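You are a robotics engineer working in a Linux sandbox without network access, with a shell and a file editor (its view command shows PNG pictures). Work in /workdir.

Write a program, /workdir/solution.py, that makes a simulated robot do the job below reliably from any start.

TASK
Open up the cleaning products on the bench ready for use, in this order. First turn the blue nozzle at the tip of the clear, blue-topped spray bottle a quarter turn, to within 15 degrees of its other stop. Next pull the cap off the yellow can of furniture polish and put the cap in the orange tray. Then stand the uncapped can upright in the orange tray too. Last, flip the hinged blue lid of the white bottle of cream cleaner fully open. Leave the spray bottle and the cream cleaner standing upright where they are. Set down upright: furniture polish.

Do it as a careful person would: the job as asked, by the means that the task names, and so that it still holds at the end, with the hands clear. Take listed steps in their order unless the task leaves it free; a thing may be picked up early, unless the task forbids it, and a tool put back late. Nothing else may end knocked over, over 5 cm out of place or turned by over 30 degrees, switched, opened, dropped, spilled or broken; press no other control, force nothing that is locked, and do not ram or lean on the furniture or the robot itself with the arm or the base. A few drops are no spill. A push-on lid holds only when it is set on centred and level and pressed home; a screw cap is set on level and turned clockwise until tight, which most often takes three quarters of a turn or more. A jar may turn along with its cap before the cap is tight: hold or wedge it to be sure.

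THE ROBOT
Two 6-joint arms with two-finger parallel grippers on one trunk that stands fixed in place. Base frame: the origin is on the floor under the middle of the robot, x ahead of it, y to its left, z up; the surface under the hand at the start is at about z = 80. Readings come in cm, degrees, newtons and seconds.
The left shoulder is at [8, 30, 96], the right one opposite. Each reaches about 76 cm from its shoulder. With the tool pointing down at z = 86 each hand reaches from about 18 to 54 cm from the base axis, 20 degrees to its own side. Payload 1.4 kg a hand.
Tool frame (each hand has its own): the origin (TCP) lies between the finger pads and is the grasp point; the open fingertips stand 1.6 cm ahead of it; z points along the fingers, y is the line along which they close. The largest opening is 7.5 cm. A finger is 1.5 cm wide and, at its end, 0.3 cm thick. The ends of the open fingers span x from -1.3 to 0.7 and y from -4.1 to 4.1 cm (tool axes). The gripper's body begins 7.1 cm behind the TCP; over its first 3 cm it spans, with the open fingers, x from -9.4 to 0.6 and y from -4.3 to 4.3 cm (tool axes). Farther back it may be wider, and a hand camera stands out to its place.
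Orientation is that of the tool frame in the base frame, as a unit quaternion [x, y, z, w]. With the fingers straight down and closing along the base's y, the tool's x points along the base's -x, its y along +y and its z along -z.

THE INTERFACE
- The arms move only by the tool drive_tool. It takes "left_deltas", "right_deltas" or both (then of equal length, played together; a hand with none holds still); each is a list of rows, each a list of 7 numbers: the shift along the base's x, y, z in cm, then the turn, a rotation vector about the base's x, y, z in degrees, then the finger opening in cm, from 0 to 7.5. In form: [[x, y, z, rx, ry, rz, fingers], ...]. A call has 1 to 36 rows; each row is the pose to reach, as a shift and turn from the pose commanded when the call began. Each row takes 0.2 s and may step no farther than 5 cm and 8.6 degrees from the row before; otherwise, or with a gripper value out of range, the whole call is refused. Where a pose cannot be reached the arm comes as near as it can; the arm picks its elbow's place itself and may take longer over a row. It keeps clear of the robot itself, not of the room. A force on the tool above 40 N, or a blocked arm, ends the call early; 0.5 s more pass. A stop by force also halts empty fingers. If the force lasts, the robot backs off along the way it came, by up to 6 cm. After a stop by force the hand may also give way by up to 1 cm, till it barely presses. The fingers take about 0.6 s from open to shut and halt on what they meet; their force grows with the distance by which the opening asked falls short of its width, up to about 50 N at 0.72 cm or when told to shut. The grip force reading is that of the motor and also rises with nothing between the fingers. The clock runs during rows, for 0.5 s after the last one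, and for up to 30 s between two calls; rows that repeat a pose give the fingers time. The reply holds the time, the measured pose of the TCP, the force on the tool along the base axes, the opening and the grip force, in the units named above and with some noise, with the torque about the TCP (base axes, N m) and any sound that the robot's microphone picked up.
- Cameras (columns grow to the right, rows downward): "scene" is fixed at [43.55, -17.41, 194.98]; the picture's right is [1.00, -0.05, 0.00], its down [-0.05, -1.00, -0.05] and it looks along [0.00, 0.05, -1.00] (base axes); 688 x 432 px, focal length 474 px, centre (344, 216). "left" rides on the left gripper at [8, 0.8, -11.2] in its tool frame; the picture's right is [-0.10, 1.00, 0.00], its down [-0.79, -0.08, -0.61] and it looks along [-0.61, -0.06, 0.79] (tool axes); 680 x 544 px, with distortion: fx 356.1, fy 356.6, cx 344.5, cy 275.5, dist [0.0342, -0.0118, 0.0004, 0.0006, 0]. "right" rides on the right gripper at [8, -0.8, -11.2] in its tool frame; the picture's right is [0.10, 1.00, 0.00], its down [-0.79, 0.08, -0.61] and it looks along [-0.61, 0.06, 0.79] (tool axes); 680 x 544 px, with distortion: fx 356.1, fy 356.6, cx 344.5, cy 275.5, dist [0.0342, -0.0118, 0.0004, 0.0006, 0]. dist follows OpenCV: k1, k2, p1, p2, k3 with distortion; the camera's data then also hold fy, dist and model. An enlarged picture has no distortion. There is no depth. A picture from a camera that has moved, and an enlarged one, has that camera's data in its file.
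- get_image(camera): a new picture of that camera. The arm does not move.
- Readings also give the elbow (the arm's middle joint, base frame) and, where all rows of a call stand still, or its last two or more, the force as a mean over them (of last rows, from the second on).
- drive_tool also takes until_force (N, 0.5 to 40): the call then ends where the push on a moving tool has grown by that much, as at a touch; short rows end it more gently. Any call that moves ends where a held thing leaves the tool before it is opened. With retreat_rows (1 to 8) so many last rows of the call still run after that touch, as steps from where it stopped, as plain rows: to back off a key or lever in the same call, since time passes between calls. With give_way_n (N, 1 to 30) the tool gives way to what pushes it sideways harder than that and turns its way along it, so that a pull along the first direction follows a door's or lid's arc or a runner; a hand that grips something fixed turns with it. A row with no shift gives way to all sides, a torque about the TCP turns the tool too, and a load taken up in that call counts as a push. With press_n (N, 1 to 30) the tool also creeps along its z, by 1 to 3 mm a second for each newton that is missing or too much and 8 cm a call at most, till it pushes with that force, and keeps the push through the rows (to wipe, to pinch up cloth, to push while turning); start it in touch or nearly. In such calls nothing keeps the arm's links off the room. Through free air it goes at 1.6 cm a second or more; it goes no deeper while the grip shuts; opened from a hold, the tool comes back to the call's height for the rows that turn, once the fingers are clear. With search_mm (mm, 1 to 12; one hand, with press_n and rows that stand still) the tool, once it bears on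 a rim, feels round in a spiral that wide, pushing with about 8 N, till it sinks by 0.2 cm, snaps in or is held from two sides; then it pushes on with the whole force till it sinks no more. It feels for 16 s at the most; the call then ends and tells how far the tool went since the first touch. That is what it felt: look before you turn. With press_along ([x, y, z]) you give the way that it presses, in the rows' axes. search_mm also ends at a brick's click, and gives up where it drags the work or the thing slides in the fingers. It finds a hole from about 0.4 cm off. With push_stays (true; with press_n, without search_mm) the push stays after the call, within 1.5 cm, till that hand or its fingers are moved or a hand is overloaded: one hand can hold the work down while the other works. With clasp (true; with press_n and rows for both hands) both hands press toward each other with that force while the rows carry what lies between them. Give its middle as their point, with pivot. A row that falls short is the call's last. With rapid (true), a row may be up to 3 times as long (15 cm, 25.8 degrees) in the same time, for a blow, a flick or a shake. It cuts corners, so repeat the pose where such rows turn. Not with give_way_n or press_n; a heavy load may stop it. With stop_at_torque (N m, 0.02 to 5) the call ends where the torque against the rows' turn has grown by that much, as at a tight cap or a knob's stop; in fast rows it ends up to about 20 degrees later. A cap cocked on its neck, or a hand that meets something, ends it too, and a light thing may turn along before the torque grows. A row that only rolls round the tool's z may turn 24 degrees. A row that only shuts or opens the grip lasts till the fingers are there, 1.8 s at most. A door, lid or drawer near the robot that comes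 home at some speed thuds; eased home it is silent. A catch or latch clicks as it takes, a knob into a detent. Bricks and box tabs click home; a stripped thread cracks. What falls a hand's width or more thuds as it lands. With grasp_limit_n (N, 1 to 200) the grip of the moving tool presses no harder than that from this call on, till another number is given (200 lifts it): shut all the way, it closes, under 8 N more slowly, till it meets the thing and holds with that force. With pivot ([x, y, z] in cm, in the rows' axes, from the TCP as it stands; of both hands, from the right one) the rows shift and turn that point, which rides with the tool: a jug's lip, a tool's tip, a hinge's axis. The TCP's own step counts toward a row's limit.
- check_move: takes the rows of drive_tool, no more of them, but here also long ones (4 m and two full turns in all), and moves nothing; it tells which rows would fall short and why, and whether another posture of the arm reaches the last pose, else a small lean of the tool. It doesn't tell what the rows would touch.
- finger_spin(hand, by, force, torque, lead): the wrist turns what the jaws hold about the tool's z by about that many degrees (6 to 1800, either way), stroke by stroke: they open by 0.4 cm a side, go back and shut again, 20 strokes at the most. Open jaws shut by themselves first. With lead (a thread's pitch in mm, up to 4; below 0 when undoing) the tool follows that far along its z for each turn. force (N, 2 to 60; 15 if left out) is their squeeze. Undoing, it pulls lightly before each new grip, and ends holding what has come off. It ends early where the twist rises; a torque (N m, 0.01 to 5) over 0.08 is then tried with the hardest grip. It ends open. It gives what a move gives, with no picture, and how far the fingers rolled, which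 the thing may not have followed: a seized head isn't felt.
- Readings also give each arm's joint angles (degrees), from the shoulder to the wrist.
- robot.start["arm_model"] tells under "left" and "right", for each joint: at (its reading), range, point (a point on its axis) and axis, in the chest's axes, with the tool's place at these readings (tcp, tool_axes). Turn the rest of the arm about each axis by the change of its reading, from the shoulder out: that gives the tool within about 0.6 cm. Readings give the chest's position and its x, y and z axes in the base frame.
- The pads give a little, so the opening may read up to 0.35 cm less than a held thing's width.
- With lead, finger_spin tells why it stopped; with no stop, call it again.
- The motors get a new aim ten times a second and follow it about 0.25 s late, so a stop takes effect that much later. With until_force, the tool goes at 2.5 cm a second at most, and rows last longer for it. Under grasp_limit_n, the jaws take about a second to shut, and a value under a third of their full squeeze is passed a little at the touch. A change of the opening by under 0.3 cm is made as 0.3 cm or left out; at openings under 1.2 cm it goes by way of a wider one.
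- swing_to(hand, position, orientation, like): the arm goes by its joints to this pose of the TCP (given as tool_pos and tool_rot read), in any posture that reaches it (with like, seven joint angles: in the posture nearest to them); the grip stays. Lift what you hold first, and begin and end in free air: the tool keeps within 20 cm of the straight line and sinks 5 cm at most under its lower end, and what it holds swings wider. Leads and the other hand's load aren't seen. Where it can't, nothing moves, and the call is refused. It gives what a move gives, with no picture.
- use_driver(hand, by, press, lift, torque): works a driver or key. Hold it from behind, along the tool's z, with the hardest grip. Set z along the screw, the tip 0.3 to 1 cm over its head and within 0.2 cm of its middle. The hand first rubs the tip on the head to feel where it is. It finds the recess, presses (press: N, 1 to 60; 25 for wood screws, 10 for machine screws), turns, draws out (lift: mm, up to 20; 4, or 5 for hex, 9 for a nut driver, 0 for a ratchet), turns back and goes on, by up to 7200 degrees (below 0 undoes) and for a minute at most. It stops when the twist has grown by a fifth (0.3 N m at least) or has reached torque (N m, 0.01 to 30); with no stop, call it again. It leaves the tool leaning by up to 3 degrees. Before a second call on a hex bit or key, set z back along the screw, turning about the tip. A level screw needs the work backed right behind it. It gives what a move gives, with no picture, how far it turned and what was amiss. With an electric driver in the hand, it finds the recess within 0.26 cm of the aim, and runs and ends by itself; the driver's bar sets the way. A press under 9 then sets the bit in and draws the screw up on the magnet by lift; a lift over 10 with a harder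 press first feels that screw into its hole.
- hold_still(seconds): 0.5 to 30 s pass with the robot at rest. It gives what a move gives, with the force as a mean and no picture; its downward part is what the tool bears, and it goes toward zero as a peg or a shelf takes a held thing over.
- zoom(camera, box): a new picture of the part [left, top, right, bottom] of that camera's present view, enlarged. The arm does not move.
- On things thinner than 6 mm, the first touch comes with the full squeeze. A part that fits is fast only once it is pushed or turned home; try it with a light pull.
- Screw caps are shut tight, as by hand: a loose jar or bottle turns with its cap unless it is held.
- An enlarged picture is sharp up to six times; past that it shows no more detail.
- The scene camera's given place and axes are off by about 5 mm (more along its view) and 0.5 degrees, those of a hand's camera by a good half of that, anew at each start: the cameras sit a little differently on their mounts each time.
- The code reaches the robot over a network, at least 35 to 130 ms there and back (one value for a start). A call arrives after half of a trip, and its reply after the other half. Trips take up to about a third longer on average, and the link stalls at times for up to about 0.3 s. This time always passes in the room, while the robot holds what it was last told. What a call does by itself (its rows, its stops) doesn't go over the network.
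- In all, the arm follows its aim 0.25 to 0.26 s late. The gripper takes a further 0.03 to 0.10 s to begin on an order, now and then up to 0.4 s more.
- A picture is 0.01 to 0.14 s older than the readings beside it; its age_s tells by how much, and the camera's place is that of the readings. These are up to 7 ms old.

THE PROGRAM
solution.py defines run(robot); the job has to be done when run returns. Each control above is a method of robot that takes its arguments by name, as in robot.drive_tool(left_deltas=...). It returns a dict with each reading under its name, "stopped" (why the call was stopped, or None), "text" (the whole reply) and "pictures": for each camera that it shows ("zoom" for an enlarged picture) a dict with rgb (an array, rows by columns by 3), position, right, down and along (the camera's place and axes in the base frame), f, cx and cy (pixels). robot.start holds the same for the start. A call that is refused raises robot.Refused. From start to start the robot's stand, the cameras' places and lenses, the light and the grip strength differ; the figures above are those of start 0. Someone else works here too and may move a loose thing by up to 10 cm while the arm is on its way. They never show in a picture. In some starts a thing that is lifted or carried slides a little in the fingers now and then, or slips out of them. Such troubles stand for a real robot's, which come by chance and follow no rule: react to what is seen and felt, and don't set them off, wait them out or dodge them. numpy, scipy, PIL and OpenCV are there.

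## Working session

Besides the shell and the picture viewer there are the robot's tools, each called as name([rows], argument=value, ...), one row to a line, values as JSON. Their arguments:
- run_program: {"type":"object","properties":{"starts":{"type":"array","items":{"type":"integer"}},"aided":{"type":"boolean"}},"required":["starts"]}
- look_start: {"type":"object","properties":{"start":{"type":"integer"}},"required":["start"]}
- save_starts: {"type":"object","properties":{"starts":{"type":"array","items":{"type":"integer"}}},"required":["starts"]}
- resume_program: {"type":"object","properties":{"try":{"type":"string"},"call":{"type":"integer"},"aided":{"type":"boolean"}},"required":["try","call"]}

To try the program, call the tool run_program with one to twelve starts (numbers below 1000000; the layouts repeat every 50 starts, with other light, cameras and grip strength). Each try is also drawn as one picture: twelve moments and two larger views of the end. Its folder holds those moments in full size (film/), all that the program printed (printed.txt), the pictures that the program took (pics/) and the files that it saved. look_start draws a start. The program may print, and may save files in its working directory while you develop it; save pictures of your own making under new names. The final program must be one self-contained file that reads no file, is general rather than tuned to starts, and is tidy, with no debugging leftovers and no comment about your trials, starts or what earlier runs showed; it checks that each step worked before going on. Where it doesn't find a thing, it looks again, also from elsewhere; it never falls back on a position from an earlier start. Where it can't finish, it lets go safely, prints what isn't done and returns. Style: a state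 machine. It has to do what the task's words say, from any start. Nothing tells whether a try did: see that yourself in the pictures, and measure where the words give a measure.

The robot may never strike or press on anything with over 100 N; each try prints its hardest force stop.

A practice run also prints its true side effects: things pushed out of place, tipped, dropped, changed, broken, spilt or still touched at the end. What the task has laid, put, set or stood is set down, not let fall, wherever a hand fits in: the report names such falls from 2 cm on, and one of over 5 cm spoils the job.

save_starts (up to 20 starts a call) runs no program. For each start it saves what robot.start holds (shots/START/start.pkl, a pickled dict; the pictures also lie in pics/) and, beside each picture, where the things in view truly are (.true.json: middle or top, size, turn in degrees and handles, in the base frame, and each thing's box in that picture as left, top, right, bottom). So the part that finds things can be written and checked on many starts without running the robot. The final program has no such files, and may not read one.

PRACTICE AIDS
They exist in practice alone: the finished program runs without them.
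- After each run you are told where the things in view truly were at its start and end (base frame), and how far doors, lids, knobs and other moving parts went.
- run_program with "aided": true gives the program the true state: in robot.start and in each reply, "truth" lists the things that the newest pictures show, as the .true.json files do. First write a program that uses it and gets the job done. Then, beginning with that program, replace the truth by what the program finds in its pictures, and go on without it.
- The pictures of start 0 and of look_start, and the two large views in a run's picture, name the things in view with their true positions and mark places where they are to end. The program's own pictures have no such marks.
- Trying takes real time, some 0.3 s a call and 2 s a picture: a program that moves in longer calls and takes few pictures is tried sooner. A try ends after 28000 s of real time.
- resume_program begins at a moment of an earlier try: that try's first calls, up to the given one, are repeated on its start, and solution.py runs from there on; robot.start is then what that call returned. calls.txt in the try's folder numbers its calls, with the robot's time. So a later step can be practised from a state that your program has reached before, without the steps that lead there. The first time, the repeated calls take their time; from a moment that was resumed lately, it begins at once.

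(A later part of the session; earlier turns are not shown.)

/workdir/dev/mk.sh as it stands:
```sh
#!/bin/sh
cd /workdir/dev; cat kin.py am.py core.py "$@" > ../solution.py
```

```bash
cd /workdir; grep -v '^   T$\|^     cal' runs/045_start11005/out.txt | grep -v 'TRAY scene\|SPRAY scene\|FLIP_TOP scene' | cut -c1-170 | sed -n '7,50p'; echo; grep -v '^   T$\|^     cal' runs/045_start6020/out.txt | grep 'cap=\|CAP scene' | cut -c1-170 | sed -n '1,30p' | tail -12
```

```text
  fit1 CAPPED_CAN scene q 0.76 [47.86  1.55 98.01  0.22  0.15  0.    0.  ]
  plan_landing (array([54.86193185, -5.45215434, 80.        ]), np.float64(8.922990866050834e-07))
  fit4 CAPPED_CAN left q 0.96 [48.55  0.25 98.32 -2.06  0.25  0.06  0.  ] d [ 0.69 -1.3  -0.68 -2.06  0.25  0.06  0.  ]
  settle 1 [-0.02 -0.04  0.06]
  fit5 CAPPED_CAN left q 0.91 [47.91  1.76 99.04 -0.1   0.42 -0.    0.  ] d [ 0.01  0.24  0.11 -0.1   0.42 -0.    0.  ]
  settle 1 [ 0.06 -0.03  0.17]
  fit6 CAPPED_CAN left q 0.91 [47.76  1.67 99.06 -0.    0.73  0.04  0.  ] d [-0.13  0.06  0.04 -0.    0.73  0.04  0.  ]
  settle 1 [-0.09 -0.02 -0.01]
  sinkage -0.2
  fit7 CAPPED_CAN left q 0.73 [47.71  1.57 99.13  0.    0.97 -0.07  0.  ] d [-0.1  -0.02  0.1  -0.    0.45 -0.07  0.  ]
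  check_hold [47.7  1.6 99.1  0.   1.  -0.   0. ]
   T can=[47.0, 1.0, 89.8]/0
  settle 2 [-0.06  0.05 -0.25]
  sinkage 1.1
  fit8 CAPPED_CAN left q 0.60 [ 47.1    1.39 105.72   2.03   1.39  -0.03   0.  ] d [-0.51 -0.22  0.43  1.94  0.65 -0.03  0.  ]
  check_hold [ 47.1   1.4 105.7   2.    1.4  -0.    0. ]
   T can=[46.5, 1.3, 92.1]/3 cap=[46.7, 1.0, 101.3]/3
  plan_landing (array([54.86193185, -5.45215434, 80.        ]), np.float64(0.22533729705611594))
  settle 1 [ 0.04 -0.01 -0.22]
  sinkage 1.3
  fit9 CAPPED_CAN left q 0.60 [ 54.95  -5.46 104.82   0.08   0.35   0.03   0.  ] d [0.04 0.01 0.14 0.06 0.22 0.03 0.  ]
  check_hold [ 55.   -5.5 104.8   0.1   0.3  -0.    0. ]
   T can=[54.5, -6.2, 92.1]/1 cap=[54.5, -6.3, 101.3]/0 tray=[91.0, -9.0, 82.6]/0
  LEAD left 3.69
  LEAD left 5.45
  LEAD left 7.12
  STOPPED stopped in row 4 (left hand): the arm was blocked; the commanded pose is now the measured one
Could not pull the cap off the can: a move was stopped: stopped in row 4 (left hand): the arm was blocked; the commanded pose is now the measured one.
STATE RECOVER
   T can=[54.7, -6.5, 89.8]/0 cap=[54.7, -6.5, 99.0]/0
STATE SURVEY
STATE UNCAP
Could not pull the cap off the can: there is no room for both hands at the can.
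STATE MAKE_ROOM
  sinkage -0.3
  fit13 CAPPED_CAN left q 0.58 [ 55.42  -5.89 102.41  -0.14   1.98  -0.02   0.  ] d [ 0.14  0.02  0.06 -0.56 -0.21 -0.02  0.  ]
  check_hold [ 55.4  -5.9 102.4  -0.1   2.   -0.    0. ]
  LEAD left 4.6
  LEAD left 4.99
  settle 2 [-0.22  0.33 -0.38]
  sinkage -0.4
  fit14 CAPPED_CAN left q 0.58 [ 54.99  -5.57 106.23  -0.35   0.66  -0.     0.  ] d [-0.1  -0.02 -0.08  0.08 -0.37 -0.    0.  ]
  check_hold [ 55.   -5.6 106.2  -0.4   0.7   0.    0. ]
   T can=[54.7, -6.2, 93.4]/1 cap=[54.6, -6.2, 102.6]/1

   T noz=[60.0, -9.6, 106.4]/0.0 spr=[60.0, -15.0, 90.7]/0 can=[47.0, 1.0, 89.7]/0 cap=[47.0, 1.0, 99.0]/0 flip=[57.0, -39.0, 101.0]/-0.0 cream=[57.0, -39.0, 90.3]/0 tray
   T can=[47.0, 1.0, 89.8]/0 cap=[47.9, 0.5, 107.9]/6
   T can=[47.0, 1.0, 89.7]/0 cap=[77.1, -1.8, 82.9]/90
  fit16 CAP scene q 0.18 [47.71  8.23 82.61 -0.33 -0.25  0.    0.  ]
  fit17 CAP scene q 0.74 [ 77.33  -1.22  82.57 -88.1  -19.65   0.     0.  ]
  fit21 CAP scene q 0.74 [ 77.33  -1.22  82.58 -88.12 -19.51   0.     0.  ]
  fit33 CAP scene q 0.73 [ 77.32  -1.22  82.62 -88.17 -19.45   0.     0.  ]
  fit49 CAP scene q 0.73 [ 77.32  -1.22  82.61 -88.17 -19.38   0.     0.  ]
  fit65 CAP scene q 0.73 [ 77.33  -1.22  82.6  -88.15 -19.45   0.     0.  ]
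```

View /workdir/runs/045_start6020/film.png

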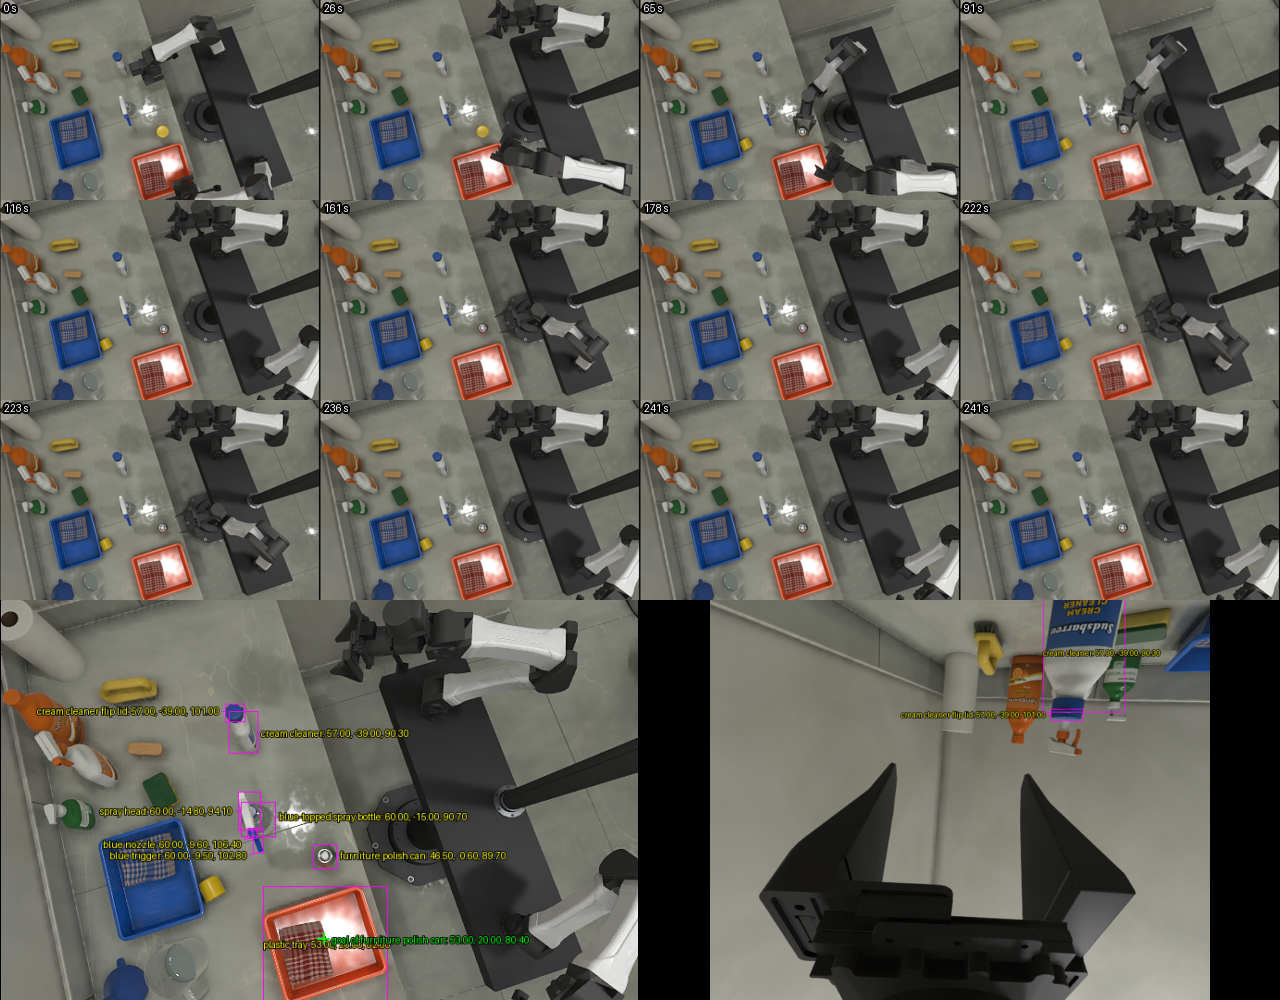

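```bash
cd /workdir/src; ls -la; wc -l *.py; cat mk.sh; df -h /workdir | tail -1
```

```text
total 416
drwxr-xr-x 3 agent agent  4096 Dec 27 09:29 .
drwxr-xr-x 9 agent agent  4096 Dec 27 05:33 ..
-rw-r--r-- 1 agent agent  6130 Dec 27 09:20 a_geo.py
-rw-r--r-- 1 agent agent 11722 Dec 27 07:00 b_vis.bak
-rw-r--r-- 1 agent agent 12334 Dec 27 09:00 b_vis.py
-rw-r--r-- 1 agent agent  5749 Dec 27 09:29 c_things.py
-rw-r--r-- 1 agent agent 13512 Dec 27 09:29 d_arm.py
-rw-r--r-- 1 agent agent  1850 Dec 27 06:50 e1.py
-rw-r--r-- 1 agent agent  1211 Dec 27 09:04 e10.py
-rw-r--r-- 1 agent agent   715 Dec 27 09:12 e11.py
-rw-r--r-- 1 agent agent  1272 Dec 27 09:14 e12.py
-rw-r--r-- 1 agent agent   519 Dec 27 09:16 e13.py
-rw-r--r-- 1 agent agent  5820 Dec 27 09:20 e14.py
-rw-r--r-- 1 agent agent  1726 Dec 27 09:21 e15.py
-rw-r--r-- 1 agent agent   946 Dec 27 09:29 e16.py
-rw-r--r-- 1 agent agent   114 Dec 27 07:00 e2.py
-rw-r--r-- 1 agent agent  8665 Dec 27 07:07 e3.py
-rw-r--r-- 1 agent agent  4230 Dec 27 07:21 e4.py
-rw-r--r-- 1 agent agent  7973 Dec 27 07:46 e5.py
-rw-r--r-- 1 agent agent  3517 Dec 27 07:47 e6.py
-rw-r--r-- 1 agent agent   209 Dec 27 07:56 e7.py
-rw-r--r-- 1 agent agent  8154 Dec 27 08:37 e8.py
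-rw-r--r-- 1 agent agent   502 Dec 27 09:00 e9.py
-rw-r--r-- 1 agent agent 14771 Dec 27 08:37 e_bench.py
-rw-r--r-- 1 agent agent   204 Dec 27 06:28 ed.py
-rw-r--r-- 1 agent agent 22079 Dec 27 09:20 f_job.py
-rw-r--r-- 1 agent agent 21161 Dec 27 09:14 f_job_before_rock.py
-rw-r--r-- 1 agent agent 14091 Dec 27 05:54 f_job_dbg.py
-rw-r--r-- 1 agent agent  5915 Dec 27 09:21 g_main.py
-rwxr-xr-x 1 agent agent   189 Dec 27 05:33 mk.sh
-rw-r--r-- 1 agent agent   475 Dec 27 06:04 off.py
drwxr-xr-x 2 agent agent  4096 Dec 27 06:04 old1
-rw-r--r-- 1 agent agent  1008 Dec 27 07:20 refit.py
-rw-r--r-- 1 agent agent   770 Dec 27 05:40 t1.py
-rw-r--r-- 1 agent agent  1921 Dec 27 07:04 t10.py
-rw-r--r-- 1 agent agent  1041 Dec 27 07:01 t11.py
-rw-r--r-- 1 agent agent   746 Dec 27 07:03 t12.py
-rw-r--r-- 1 agent agent   676 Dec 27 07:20 t13.py
-rw-r--r-- 1 agent agent   670 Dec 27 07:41 t14.py
-rw-r--r-- 1 agent agent  1217 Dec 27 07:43 t15.py
-rw-r--r-- 1 agent agent   666 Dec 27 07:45 t16.py
-rw-r--r-- 1 agent agent  1241 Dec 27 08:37 t17.py
-rw-r--r-- 1 agent agent   379 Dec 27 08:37 t18.py
-rw-r--r-- 1 agent agent  1089 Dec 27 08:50 t19.py
-rw-r--r-- 1 agent agent   557 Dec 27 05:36 t2.py
-rw-r--r-- 1 agent agent  1137 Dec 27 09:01 t20.py
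-rw-r--r-- 1 agent agent   581 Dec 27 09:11 t21.py
-rw-r--r-- 1 agent agent   453 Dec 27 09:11 t22.py
-rw-r--r-- 1 agent agent  1137 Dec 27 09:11 t23.py
-rw-r--r-- 1 agent agent  2106 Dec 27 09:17 t24.py
-rw-r--r-- 1 agent agent   540 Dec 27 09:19 t25.py
-rw-r--r-- 1 agent agent  1549 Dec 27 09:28 t26.py
-rw-r--r-- 1 agent agent   816 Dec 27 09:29 t27.py
-rw-r--r-- 1 agent agent  2286 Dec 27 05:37 t3.py
-rw-r--r-- 1 agent agent  1615 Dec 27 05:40 t4.py
-rw-r--r-- 1 agent agent  1165 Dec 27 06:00 t5.py
-rw-r--r-- 1 agent agent  1688 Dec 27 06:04 t6.py
-rw-r--r-- 1 agent agent   461 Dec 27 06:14 t7.py
-rw-r--r-- 1 agent agent  1080 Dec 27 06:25 t8.py
-rw-r--r-- 1 agent agent   906 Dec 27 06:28 t9.py
-rw-r--r-- 1 agent agent   582 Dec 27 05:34 x0.py
-rw-r--r-- 1 agent agent  1835 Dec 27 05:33 x1.py
-rw-r--r-- 1 agent agent  1676 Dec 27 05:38 x2.py
-rw-r--r-- 1 agent agent   412 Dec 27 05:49 x3.py
-rw-r--r-- 1 agent agent  2356 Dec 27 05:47 x4.py
-rw-r--r-- 1 agent agent   128 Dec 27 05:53 x5.py
-rw-r--r-- 1 agent agent  1468 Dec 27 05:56 x6.py
-rw-r--r-- 1 agent agent  5756 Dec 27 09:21 z_dev.py
-rw-r--r-- 1 agent agent  2361 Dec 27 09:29 z_fault.py
-rw-r--r-- 1 agent agent   122 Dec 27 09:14 z_pull.py
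   167 a_geo.py
   224 b_vis.py
   101 c_things.py
   254 d_arm.py
    34 e1.py
    21 e10.py
     9 e11.py
    17 e12.py
     6 e13.py
   120 e14.py
    34 e15.py
    19 e16.py
     2 e2.py
   124 e3.py
    85 e4.py
   149 e5.py
    66 e6.py
     5 e7.py
   147 e8.py
     7 e9.py
   255 e_bench.py
     4 ed.py
   446 f_job.py
   429 f_job_before_rock.py
   272 f_job_dbg.py
   153 g_main.py
     9 off.py
    16 refit.py
    12 t1.py
    33 t10.py
    21 t11.py
    15 t12.py
    10 t13.py
    14 t14.py
    19 t15.py
    15 t16.py
    25 t17.py
     6 t18.py
    21 t19.py
    10 t2.py
    19 t20.py
    12 t21.py
     9 t22.py
    16 t23.py
    41 t24.py
     6 t25.py
    26 t26.py
    13 t27.py
    33 t3.py
    25 t4.py
    18 t5.py
    29 t6.py
     8 t7.py
    21 t8.py
    13 t9.py
    11 x0.py
    32 x1.py
    23 x2.py
     8 x3.py
    37 x4.py
     4 x5.py
    26 x6.py
   110 z_dev.py
    50 z_fault.py
     6 z_pull.py
  3972 total
#!/bin/sh
cd /workdir/src; cat a_geo.py b_vis.py c_things.py d_arm.py e_bench.py "$@" > ../solution.py; python3 -m pyflakes ../solution.py 2>/dev/null; python3 -m py_compile ../solution.py
/dev/vda        252G   20G   62G  25% /
```

```bash
cd /workdir/src; cat f_job.py
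```

```text
# ---------------------------------------------------------------- the work on each thing

class Nozzle:
    """Turns the spray bottle's nozzle with the right hand, while the left camera watches it."""
    AIM, GOOD, ENOUGH = 88.0, 83.0, 79.0

    def __init__(self, bench):
        self.bench, self.spray = bench, bench.spray
        self.arm, self.watcher = bench.rig.right, bench.rig.left
        self.angle = 0.0
        self.slip = 0.0      # by how much the nozzle lagged behind the last stroke

    def done(self):
        return self.angle > self.ENOUGH

    def pose(self, pitch, skew, back=0.5, out=0.0):
        """The hand across the nozzle, so far back along the fingers and so far out beyond the tip."""
        axes = turn([0, 0, self.spray.state[5] - 90]) @ turn([0, pitch, 0]) @ tool(skew, 0, -90)
        return self.spray.place + (0.45 + out) * self.spray.axes[:, 0] - back * axes[:, 2], axes

    def watch(self):
        """Bring the left camera in front of the nozzle."""
        spray, obstacles = self.spray, self.bench.obstacles(self.watcher)

        def pose(aside, distance, pan):
            heading = spray.state[5] + aside
            axes = tool(heading + 180 + pan, 25)
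            return spray.place + turn([0, 0, heading]) @ [distance, 0, 1] - axes @ [8, 0, -11.2], axes

        options = [(-abs(aside - 12) / 15 - abs(pan) / 30, pose(aside, distance, pan))
                   for aside, distance, pan in itertools.product(range(-18, 43, 10), (30, 26, 34), (0, 15, -15, 25))]
        choice = choose(options, lambda option: self.bench.rate(self.watcher, [option], obstacles, WIDE_OPEN), 4)
        if choice is None:
            raise Trouble('there is no place to watch the nozzle from')
        self.bench.travel(self.watcher, self.watcher.solve(*choice)[0])

    def read(self):
        """Measure how far the nozzle has turned; its square shows that to within a quarter turn."""
        spray = self.spray
        self.bench.sight(self.watcher, spray)
        view = self.watcher.look(spray.place[None], 1.5)
        guesses = [np.r_[spray.state[:6], angle] for angle in range(0, 90, 15)]
        fits = [NOZZLE_ALONE.refine(view, guess, guess, [0.2, 0.2, 0.2, 0.1, 0.1, 0.5, 20]) for guess in guesses]
        angles, qualities = np.array([(state[6], quality) for state, quality, _ in fits]).T
        if qualities.max() < NOZZLE_ALONE.enough:
            raise Trouble('the nozzle is not to be made out')
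        seen = np.angle(np.exp(qualities / 0.03 + 4j * np.radians(angles)).sum(), deg=True) / 4
        self.angle += (seen - self.angle + 20) % 90 - 20
        self.slip = np.clip(spray.state[6] - self.angle, 0, 8)
        spray.state[6] = self.angle

    def plan(self):
        """The hand's skew and its first and last pitch for the next stroke."""
        rest = self.AIM - self.angle + self.slip
        obstacles = self.bench.obstacles(self.arm, but=[self.spray])
        pitches, options = np.arange(-18, 55, 4), []
        for skew in (15, 22, 8):
            rates = [self.bench.rate(self.arm, [self.pose(pitch, skew, back, out) for back, out in ((0.5, 0), (1.5, 2), (8, 2))], obstacles, 3)
                     for pitch in pitches]
            for low, high in itertools.combinations(range(len(pitches)), 2):
                stroke, worst = min(rest if rest < 52 else 46, pitches[high] - pitches[low]), min(rates[low:high + 1])
                if worst > 1.2:
                    merit = stroke / 6 + min(worst, 4) - abs(skew - 15) / 20 - abs(pitches[high] - stroke / 2 - 18) / 40
                    options.append((merit, skew, pitches[high], pitches[high] - stroke))
        if not options:
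            raise Trouble('there is no room to grip the nozzle')
        return max(options)[1:]

    def stroke(self):
        bench, arm, spray = self.bench, self.arm, self.spray
        skew, first, last = self.plan()
        arm.grip(3.0, rows=1)
        bench.travel(arm, arm.solve(*self.pose((first + last) / 2, skew, 11, 1))[0])
        bench.sight(arm, spray)
        skew, first, last = self.plan()
        for back in (8, 3.8):
            arm.settle(*self.pose(first, skew, back), within=0.3)
            bench.resight(arm, spray)
        arm.settle(*self.pose(first, skew), step=1)
        if not 0.9 < arm.grip(0, grasp_limit_n=20) < 1.9:
            raise Trouble('the fingers missed the nozzle')
        for part in np.array_split(np.linspace(first, last, 16)[1:], 3):
            arm.follow([self.pose(pitch, skew) for pitch in part])
        arm.grip(3.0, rows=5)
        for back in (1.5, 9):
            arm.line(*self.pose(last, skew, back, 2), step=1)
        spray.put(np.r_[spray.state[:6], self.angle + first - last], doubt=1.5)

    def turn(self):
        self.watch()
        self.read()
        for _ in range(5):
            if self.angle > self.GOOD:
                break
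            self.stroke()
            self.read()
        if not self.done():
            raise Trouble('the nozzle does not turn')


class Polish:
    """Uncaps the can with both hands, and carries the cap and the can to the tray."""
    BODY, TOP = -7.8, 1.0      # where the can and its cap are gripped, from the cap's middle
    ROCKING = 0.25             # the torque that works the cap loose, in N m
    HANDY = (46, 0)            # where the two hands work best together
    HOVER = 7.2                # how high a load is carried over the tray's floor

    def __init__(self, bench):
        self.bench, self.rig = bench, bench.rig
        self.can, self.cap = bench.can, bench.cap

    def pose(self, thing, grasp, back):
        """The hand so far back from a grasp, which is a height above the thing's origin and the tool's axes.

        Both lean along with the can, but not with the cap, which the jaws set right.
        """
        frame = thing.axes if thing is self.can else np.eye(3)
        axes = frame @ grasp[1]
        return thing.place + grasp[0] * frame[:, 2] - back * axes[:, 2], axes

    def rate(self, arm, thing, grasp, obstacles):
        return self.bench.rate(arm, [self.pose(thing, grasp, back) for back in (0, 5, 10, 13)], obstacles, WIDE_OPEN)

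    def approach(self, arm, thing, grasp):
        arm.grip(WIDE_OPEN, rows=1)
        position, axes = self.pose(thing, grasp, 13)
        self.bench.travel(arm, arm.solve(position + 3 * UP * (position[2] < BENCH + 15), axes)[0])
        self.bench.sight(arm, thing)

    def take(self, arm, thing, grasp, force):
        """Come up to a thing, looking again on the way, and grip it."""
        for back in (9, 5):
            arm.settle(*self.pose(thing, grasp, back), within=0.3)
            self.bench.resight(arm, thing)
        arm.settle(*self.pose(thing, grasp, 0.2), within=0.2, step=1)
        arm.grip(0, grasp_limit_n=force)
        if not arm.grips():
            raise Trouble(f'the fingers missed the {thing.name}')
        arm.note_hold(thing)

    def plan_pull(self):
        """Grasps for a level hand on the can's body and a steep one on its cap that leave both room."""
        left, right = self.rig.arms
        obstacles, options = self.bench.obstacles(right, but=[self.can, self.cap, left]), []
        for arm, usual, pitch, height, rise in ((right, 55, 3, self.BODY, 0), (left, -55, 45, self.TOP, 9)):
            options.append([])
            for swing in range(-70, 61, 10):
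                grasp = height, tool(usual + swing, pitch)
                rate = min(self.rate(arm, self.can, grasp, obstacles),
                           1.5 + arm.solve(*self.pose(self.can, (height + rise, grasp[1]), 0))[1] / 8)
                if rate > 0.8:
                    spheres = np.vstack([arm.spheres(arm.solve(*self.pose(self.can, grasp, back))[0], 6.5) for back in (0, 5)])
                    options[-1].append((min(rate, 4) / 4 - abs(swing) / 120, spheres, grasp))
        pairs = [(hold[0] + pull[0] + min(room, 2.5), hold[2], pull[2])
                 for hold, pull in itertools.product(*options) if (room := gap(hold[1], pull[1])) > 1]
        if not pairs:
            raise Cramped('there is no room for both hands at the can')
        return max(pairs, key=lambda pair: pair[0])[1:]

    def uncap(self):
        (puller, holder), can = self.rig.arms, self.can
        top = self.cap if self.bench.loose else can
        hold, pull = self.plan_pull()
        self.approach(puller, top, pull)
        if not holder.held:
            self.approach(holder, can, hold)
            self.take(holder, can, hold, 200)
            can.put(can.state, doubt=0.6)
            self.bench.sight(puller, top)
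        self.take(puller, top, pull, 40)
        position, axes = puller.pose()
        top_joints, body_joints, pull, press = puller.motors(), holder.motors(), puller.flex(UP), holder.flex(-UP)
        rock = puller.flex(np.zeros(3), self.ROCKING * np.cross(axes[:, 1], UP))
        apart = position[2] - holder.pose()[0][2]
        for force in range(4, 16):
            self.rig.drive({puller: [top_joints + pull * force + rock * (-1) ** force] * 2,
                            holder: [body_joints + press * min(force - 1, 6)] * 2})
            if puller.pose()[0][2] - holder.pose()[0][2] > apart + 1.5:
                break
        else:
            raise Trouble('the cap does not come off')
        if not puller.grips():
            raise Trouble('the fingers slipped off the cap')
        if top is can:
            self.bench.part_can()
        puller.held, holder.held, can.anchor = self.cap, can, None
        puller.line(position + 6 * UP, axes)
        holder.exert(-0.5 * UP, 3)

    def pick_up(self, thing, spots, liking):
        """The arm that holds the can or the cap; if none does, one takes it that can bring it to these spots."""
        for arm in self.rig.arms:
            if arm.held is thing:
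                return arm
        if thing is self.can:
            grasps = [(self.BODY, tool(yaw, 3)) for yaw in range(0, 360, 10)]
        else:
            grasps = [(0.5, tool(yaw, pitch)) for yaw in range(0, 360, 10) for pitch in (45, 60, 75, 88)]
        obstacles, options = {arm: self.bench.obstacles(arm, but=[thing]) for arm in self.rig.arms if not arm.held}, []
        for arm, grasp in itertools.product(obstacles, grasps):
            position, axes = self.pose(thing, grasp, 0)
            askew = abs(axes[:, 1] @ thing.axes[:, 2]) + abs(axes[2, 1])
            if askew < 0.35 and axes[2, 2] < 0:
                hold = axes.T @ (thing.place - position), axes.T @ thing.axes
                options.append((min(self.rate(arm, thing, grasp, obstacles[arm]), 3) - 3 * askew, arm, grasp, hold, axes))
        tried = set()
        for merit, arm, grasp, hold, axes in sorted(options, key=lambda option: -option[0]):
            kind = arm, *hold[1][:, 2].round(1)
            if merit > 0.2 and kind not in tried and self.plan_landing(arm, thing, hold, axes, spots, liking):
                self.approach(arm, thing, grasp)
                self.take(arm, thing, grasp, 200 if thing is self.can else 40)
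                arm.held, thing.anchor = thing, None
                return arm
            tried.add(kind)
        raise (Cramped if thing is self.cap else Trouble)(f'no hand can take the {thing.name} there')

    def landing(self, thing, hold, axes, spot, heading, lift=0.0, back=0.0):
        """The hand's pose for resting its load on a spot: the can upright, the cap on an end or on its side."""
        axis = axes @ hold[1][:, 2]
        on_side = thing is self.cap and abs(axis[2]) < 0.7
        wanted = axis * [1, 1, 0] if on_side else UP if thing is self.can else UP * axis[2]
        axes = turn(tilt(axis, wanted)) @ axes
        axes = turn([0, 0, heading - bearing(axes[:, 2] - axes[:, 0])]) @ axes
        origin = spot + ((CAN_RADIUS if on_side else thing.height) + lift) * UP
        return origin - axes @ hold[0] - back * axes[:, 2], axes

    def tray_spots(self, thing):
        """Spots of the tray's floor and how well each is liked; the cap leaves the near ones to the can."""
        spots = self.bench.tray_spots()
        return spots, np.linalg.norm(spots[:, :2] - self.can.place[:2], axis=1) * (0.15 if thing is self.cap else -0.1)

    def plan_landing(self, arm, thing, hold, axes, spots, liking):
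        """The best of these spots and the hand's heading there."""
        obstacles = self.bench.obstacles(arm, but=[thing])
        others = np.vstack([other.spheres() for other in self.bench.resting(but=[thing])])
        rooms = np.minimum(spots[:, 3], (cdist(spots[:, :2], others[:, :2]) - others[:, 3]).min(1)) - CAN_RADIUS
        bonuses = np.where(rooms > 0.6, np.minimum(rooms, 1.5) * 2 + liking, -np.inf)
        present = bearing(axes[:, 2] - axes[:, 0])
        headings = [heading for heading in present + np.arange(-210, 211, 15) if abs(heading) < 110]
        options = [(bonuses[k] - abs(heading - present) / 100, (spots[k, :3], heading))
                   for k in np.argsort(-bonuses)[:40] if rooms[k] > 0.6 for heading in headings]

        def rate(option):
            poses = [self.landing(thing, hold, axes, *option, lift, back) for lift, back in ((0, 0), (self.HOVER, 0), (0.5, 4), (1, 9))]
            return self.bench.rate(arm, poses, obstacles, WIDE_OPEN) + 0.5

        return choose(options, rate, 2.5)

    def sinkage(self, arm):
        """How far the can is below its supposed place, by where its yellow wall ends."""
        can, drops = self.can, np.arange(-1, 8, 0.1)
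        view = arm.look(OPEN_CAN.points(can.state), 2)
        facing = bearing((view.origin - can.place) @ can.axes)
        rim = turn([[0, 0, facing + aside] for aside in range(-50, 51, 4)]) @ CAN_WALL[48]
        yellow = view.sample('yellow', (rim - drops[:, None, None] * UP) @ can.axes.T + can.place)
        return drops[np.argmax(yellow.mean(1) > 0.4)]

    def check_hold(self, arm):
        """Make sure that the load is still there, and see how it sits in the fingers by now."""
        thing = arm.held
        if not arm.grips():
            raise Trouble(f'the {thing.name} has slipped from the fingers')
        thing.state = arm.carried()
        if thing is self.can and (sinkage := self.sinkage(arm)) > 0.5:
            thing.state[:3] -= sinkage * thing.axes[:, 2]
        with contextlib.suppress(Trouble):
            self.bench.sight(arm, thing, 1.0, 1.5)
        arm.note_hold(thing)

    def precarious(self, arm):
        """Whether the can has slid down so far that it is held near its top."""
        return arm.held is self.can and -arm.hold[0] @ arm.hold[1][:, 2] > self.BODY + 2

    def clearance(self, arm):
        """How high the load is above the bench."""
        arm.held.state = arm.carried()
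        return arm.held.shape.points(arm.held.state)[:, 2].min() - BENCH - 0.6 * (arm.held is self.can and arm.held.stands)

    def hoist(self, arm):
        """Lift the load high enough to pass over the tray's rim, and see that it has come along."""
        position, axes = arm.pose()
        rise = self.HOVER - self.clearance(arm)
        if rise > self.HOVER - 1:
            arm.exert(0.9 * arm.held.weight * UP, 3)
        if rise > 1:
            arm.settle(position + (rise + 0.4) * UP, axes, within=0.8, step=1)
            self.check_hold(arm)

    def set_down(self, arm, spots, liking):
        """Bring the load over the best of these spots, lower it until it comes to rest, and let go."""
        thing = arm.held
        choice = self.plan_landing(arm, thing, arm.hold, arm.pose()[1], spots, liking)
        if choice is None:
            raise BadHold(f'the {arm.side} hand has no room to set the {thing.name} down')

        def pose(lift):
            return self.landing(thing, arm.hold, arm.pose()[1], *choice, lift)

        def height():
            return arm.pose()[0][2] - pose(0)[0][2]

        if np.linalg.norm(arm.pose()[0] - pose(height())[0]) > 1.5:
            self.hoist(arm)
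            self.bench.travel(arm, arm.solve(*pose(self.HOVER), arm.joints())[0], wanted=1.5)
            arm.settle(*pose(self.HOVER), within=0.4, step=1)
            self.check_hold(arm)
        if height() > 2:
            arm.settle(*pose(1.5), within=0.4, step=1)
            self.check_hold(arm)
        arm.line(*pose(min(height(), 1.0)), step=1)
        stalls = 0
        for _ in range(12):
            before = height()
            arm.line(*pose(before - 0.6), step=0.3)
            stalls = stalls + 1 if before - height() < 0.2 else 0
            if stalls == 2:
                break
        if stalls < 2 or height() > 1.6:
            raise Trouble(f'the {thing.name} does not come to rest on its spot')
        self.release(arm)

    def release(self, arm):
        arm.exert(-0.5 * UP, 3)
        arm.held.state = arm.carried()
        self.withdraw(arm)

    @staticmethod
    def withdraw(arm):
        arm.held = None
        arm.grip(WIDE_OPEN, rows=5)
        position, axes = arm.pose()
        arm.line(position - 9 * axes[:, 2] + UP, step=1)

    def write_off(self, arm):
        """Draw a hand clear of a load that has slipped from it, and that may stand right below."""
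        thing = arm.held
        thing.state, thing.lost = thing.stances[0][0] + np.r_[arm.carried()[:2], np.zeros(5)], True
        self.withdraw(arm)

    def carry(self, thing, spots, liking):
        """Move the can or the cap to the best of these spots, and see that it stays as it was set."""
        arm = self.pick_up(thing, spots, liking)
        self.check_hold(arm)
        if not self.precarious(arm):
            self.hoist(arm)
        if self.precarious(arm):
            raise BadHold('the can has slid down in the fingers')
        self.set_down(arm, spots, liking)
        self.bench.sight(arm, thing, 1.0, 1.5)

    def stow(self, thing):
        self.carry(thing, *self.tray_spots(thing))

    def make_room(self):
        """Stand the can away from its cap if that lies loose, and where both hands reach it well."""
        spots = self.bench.bench_spots()
        liking = -0.2 * np.linalg.norm(spots[:, :2] - self.HANDY, axis=1)
        if not self.bench.capped():
            liking += np.minimum(np.linalg.norm(spots[:, :2] - self.cap.place[:2], axis=1), 18)
        self.carry(self.can, spots, liking)

    def put_back(self, arm):
        """Rid a hand of its load on the nearest free spot, which is right below it if possible."""
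        self.check_hold(arm)
        if self.clearance(arm) < 0.5:
            return self.release(arm)
        spots, below = np.vstack([self.bench.tray_spots(), self.bench.bench_spots()]), arm.held.place[:2]
        distances = np.linalg.norm(spots[:, :2] - below, axis=1)
        if distances.min() < 2:
            spots[distances.argmin(), :2] = below
        self.set_down(arm, spots, -np.linalg.norm(spots[:, :2] - below, axis=1))


class Lid:
    """Flips the cream cleaner's lid up by its lip with one fingertip, then pushes it over to its stop."""
    SHUT, GOOD, ENOUGH = 15.0, 148.5, 144.0
    ANGLES = (0, 25, 50, 75, 100, 125, 150)

    def __init__(self, bench):
        self.bench, self.cream, self.arm = bench, bench.cream, bench.rig.right
        self.touched = False

    def done(self):
        return self.cream.state is not None and self.cream.state[6] > self.ENOUGH

    def pose(self, x, z, pitch=0.0):
        """The hand with its lower fingertip at this point of the lid's plane of swing."""
        heading = self.cream.state[5]
        axes = tool(heading, pitch, -90)
        return self.cream.place + turn([0, 0, heading]) @ [x, 0, z] - axes @ [0, self.arm.opening / 2, 1.6], axes

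    def inside(self, angle, back=0.0):
        """The hand with its fingertips in the lid as it stands at this angle."""
        x, _, z = LID_HINGE + turn([0, angle, 0]) @ [-np.interp(angle, (10, 60), (3.6, 2.6)), 0, -0.5]
        return self.pose(x - back, z, np.interp(angle, (30, 80), (0, 30)))

    def lift(self):
        """Take the strain slowly and the rest at once, so that the catch gives before the bottle rises."""
        arm = self.arm
        for x, pitch in ((-8, 8), (-4, 0)):
            arm.settle(*self.pose(x, -0.9, pitch), within=0.3)
            self.bench.resight(arm, self.cream)
        arm.settle(*self.pose(-2.7, -0.95), step=1)
        self.touched = True
        arm.line(*self.pose(-1.7, -0.95), step=0.4)
        hooked, flex = arm.trace([self.pose(-1.7, -0.2)])[0] - arm.offset, arm.flex(UP)
        height = arm.pose()[0][2]
        arm.rig.drive({arm: [hooked + flex * force for force in (0, 1, 2, 3, 3.5)]})
        if arm.pose()[0][2] < height + 2:
            arm.rig.drive({arm: [hooked + flex * 8] * 3}, rapid=True)
        if arm.pose()[0][2] < height + 2:
            raise Trouble('the lid does not come up')
        arm.rub = np.zeros(6)
        arm.line(arm.pose()[0] - 5 * arm.pose()[1][:, 2])
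        self.cream.put(self.cream.state, doubt=1.0)

    def look(self):
        self.arm.settle(*self.pose(-6, 1.5, 10), within=0.4)
        self.bench.sight(self.arm, self.cream, 1.0, 1.2, self.ANGLES)
        return self.cream.state[6]

    def push(self, start, end):
        arm = self.arm
        arm.grip(0.0, rows=1)
        arm.settle(*self.inside(start, back=3), within=0.25)
        arm.line(*self.inside(start), step=0.7)
        arm.follow([self.inside(angle) for angle in np.arange(start + 5, end + 1, 5)])
        arm.follow([self.inside(angle) for angle in np.arange(end - 8, 95, -8)])
        arm.line(*self.inside(95, back=4), step=1)

    def flip(self):
        bench, arm = self.bench, self.arm
        arm.grip(4.0, rows=1)
        bench.travel(arm, arm.solve(*self.pose(-13, -0.9, 16))[0])
        bench.sight(arm, self.cream, angles=self.ANGLES if self.touched else None)
        if self.cream.state[6] < self.SHUT:
            self.lift()
        angle = self.look()
        for end in (165, 172, 179):
            if not self.SHUT < angle < self.GOOD:
                break
            self.push(min(angle - 12, 70), end)
            angle = self.look()
        if not self.done():
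            raise Trouble(f'the lid stands at {angle:.0f} degrees')
```

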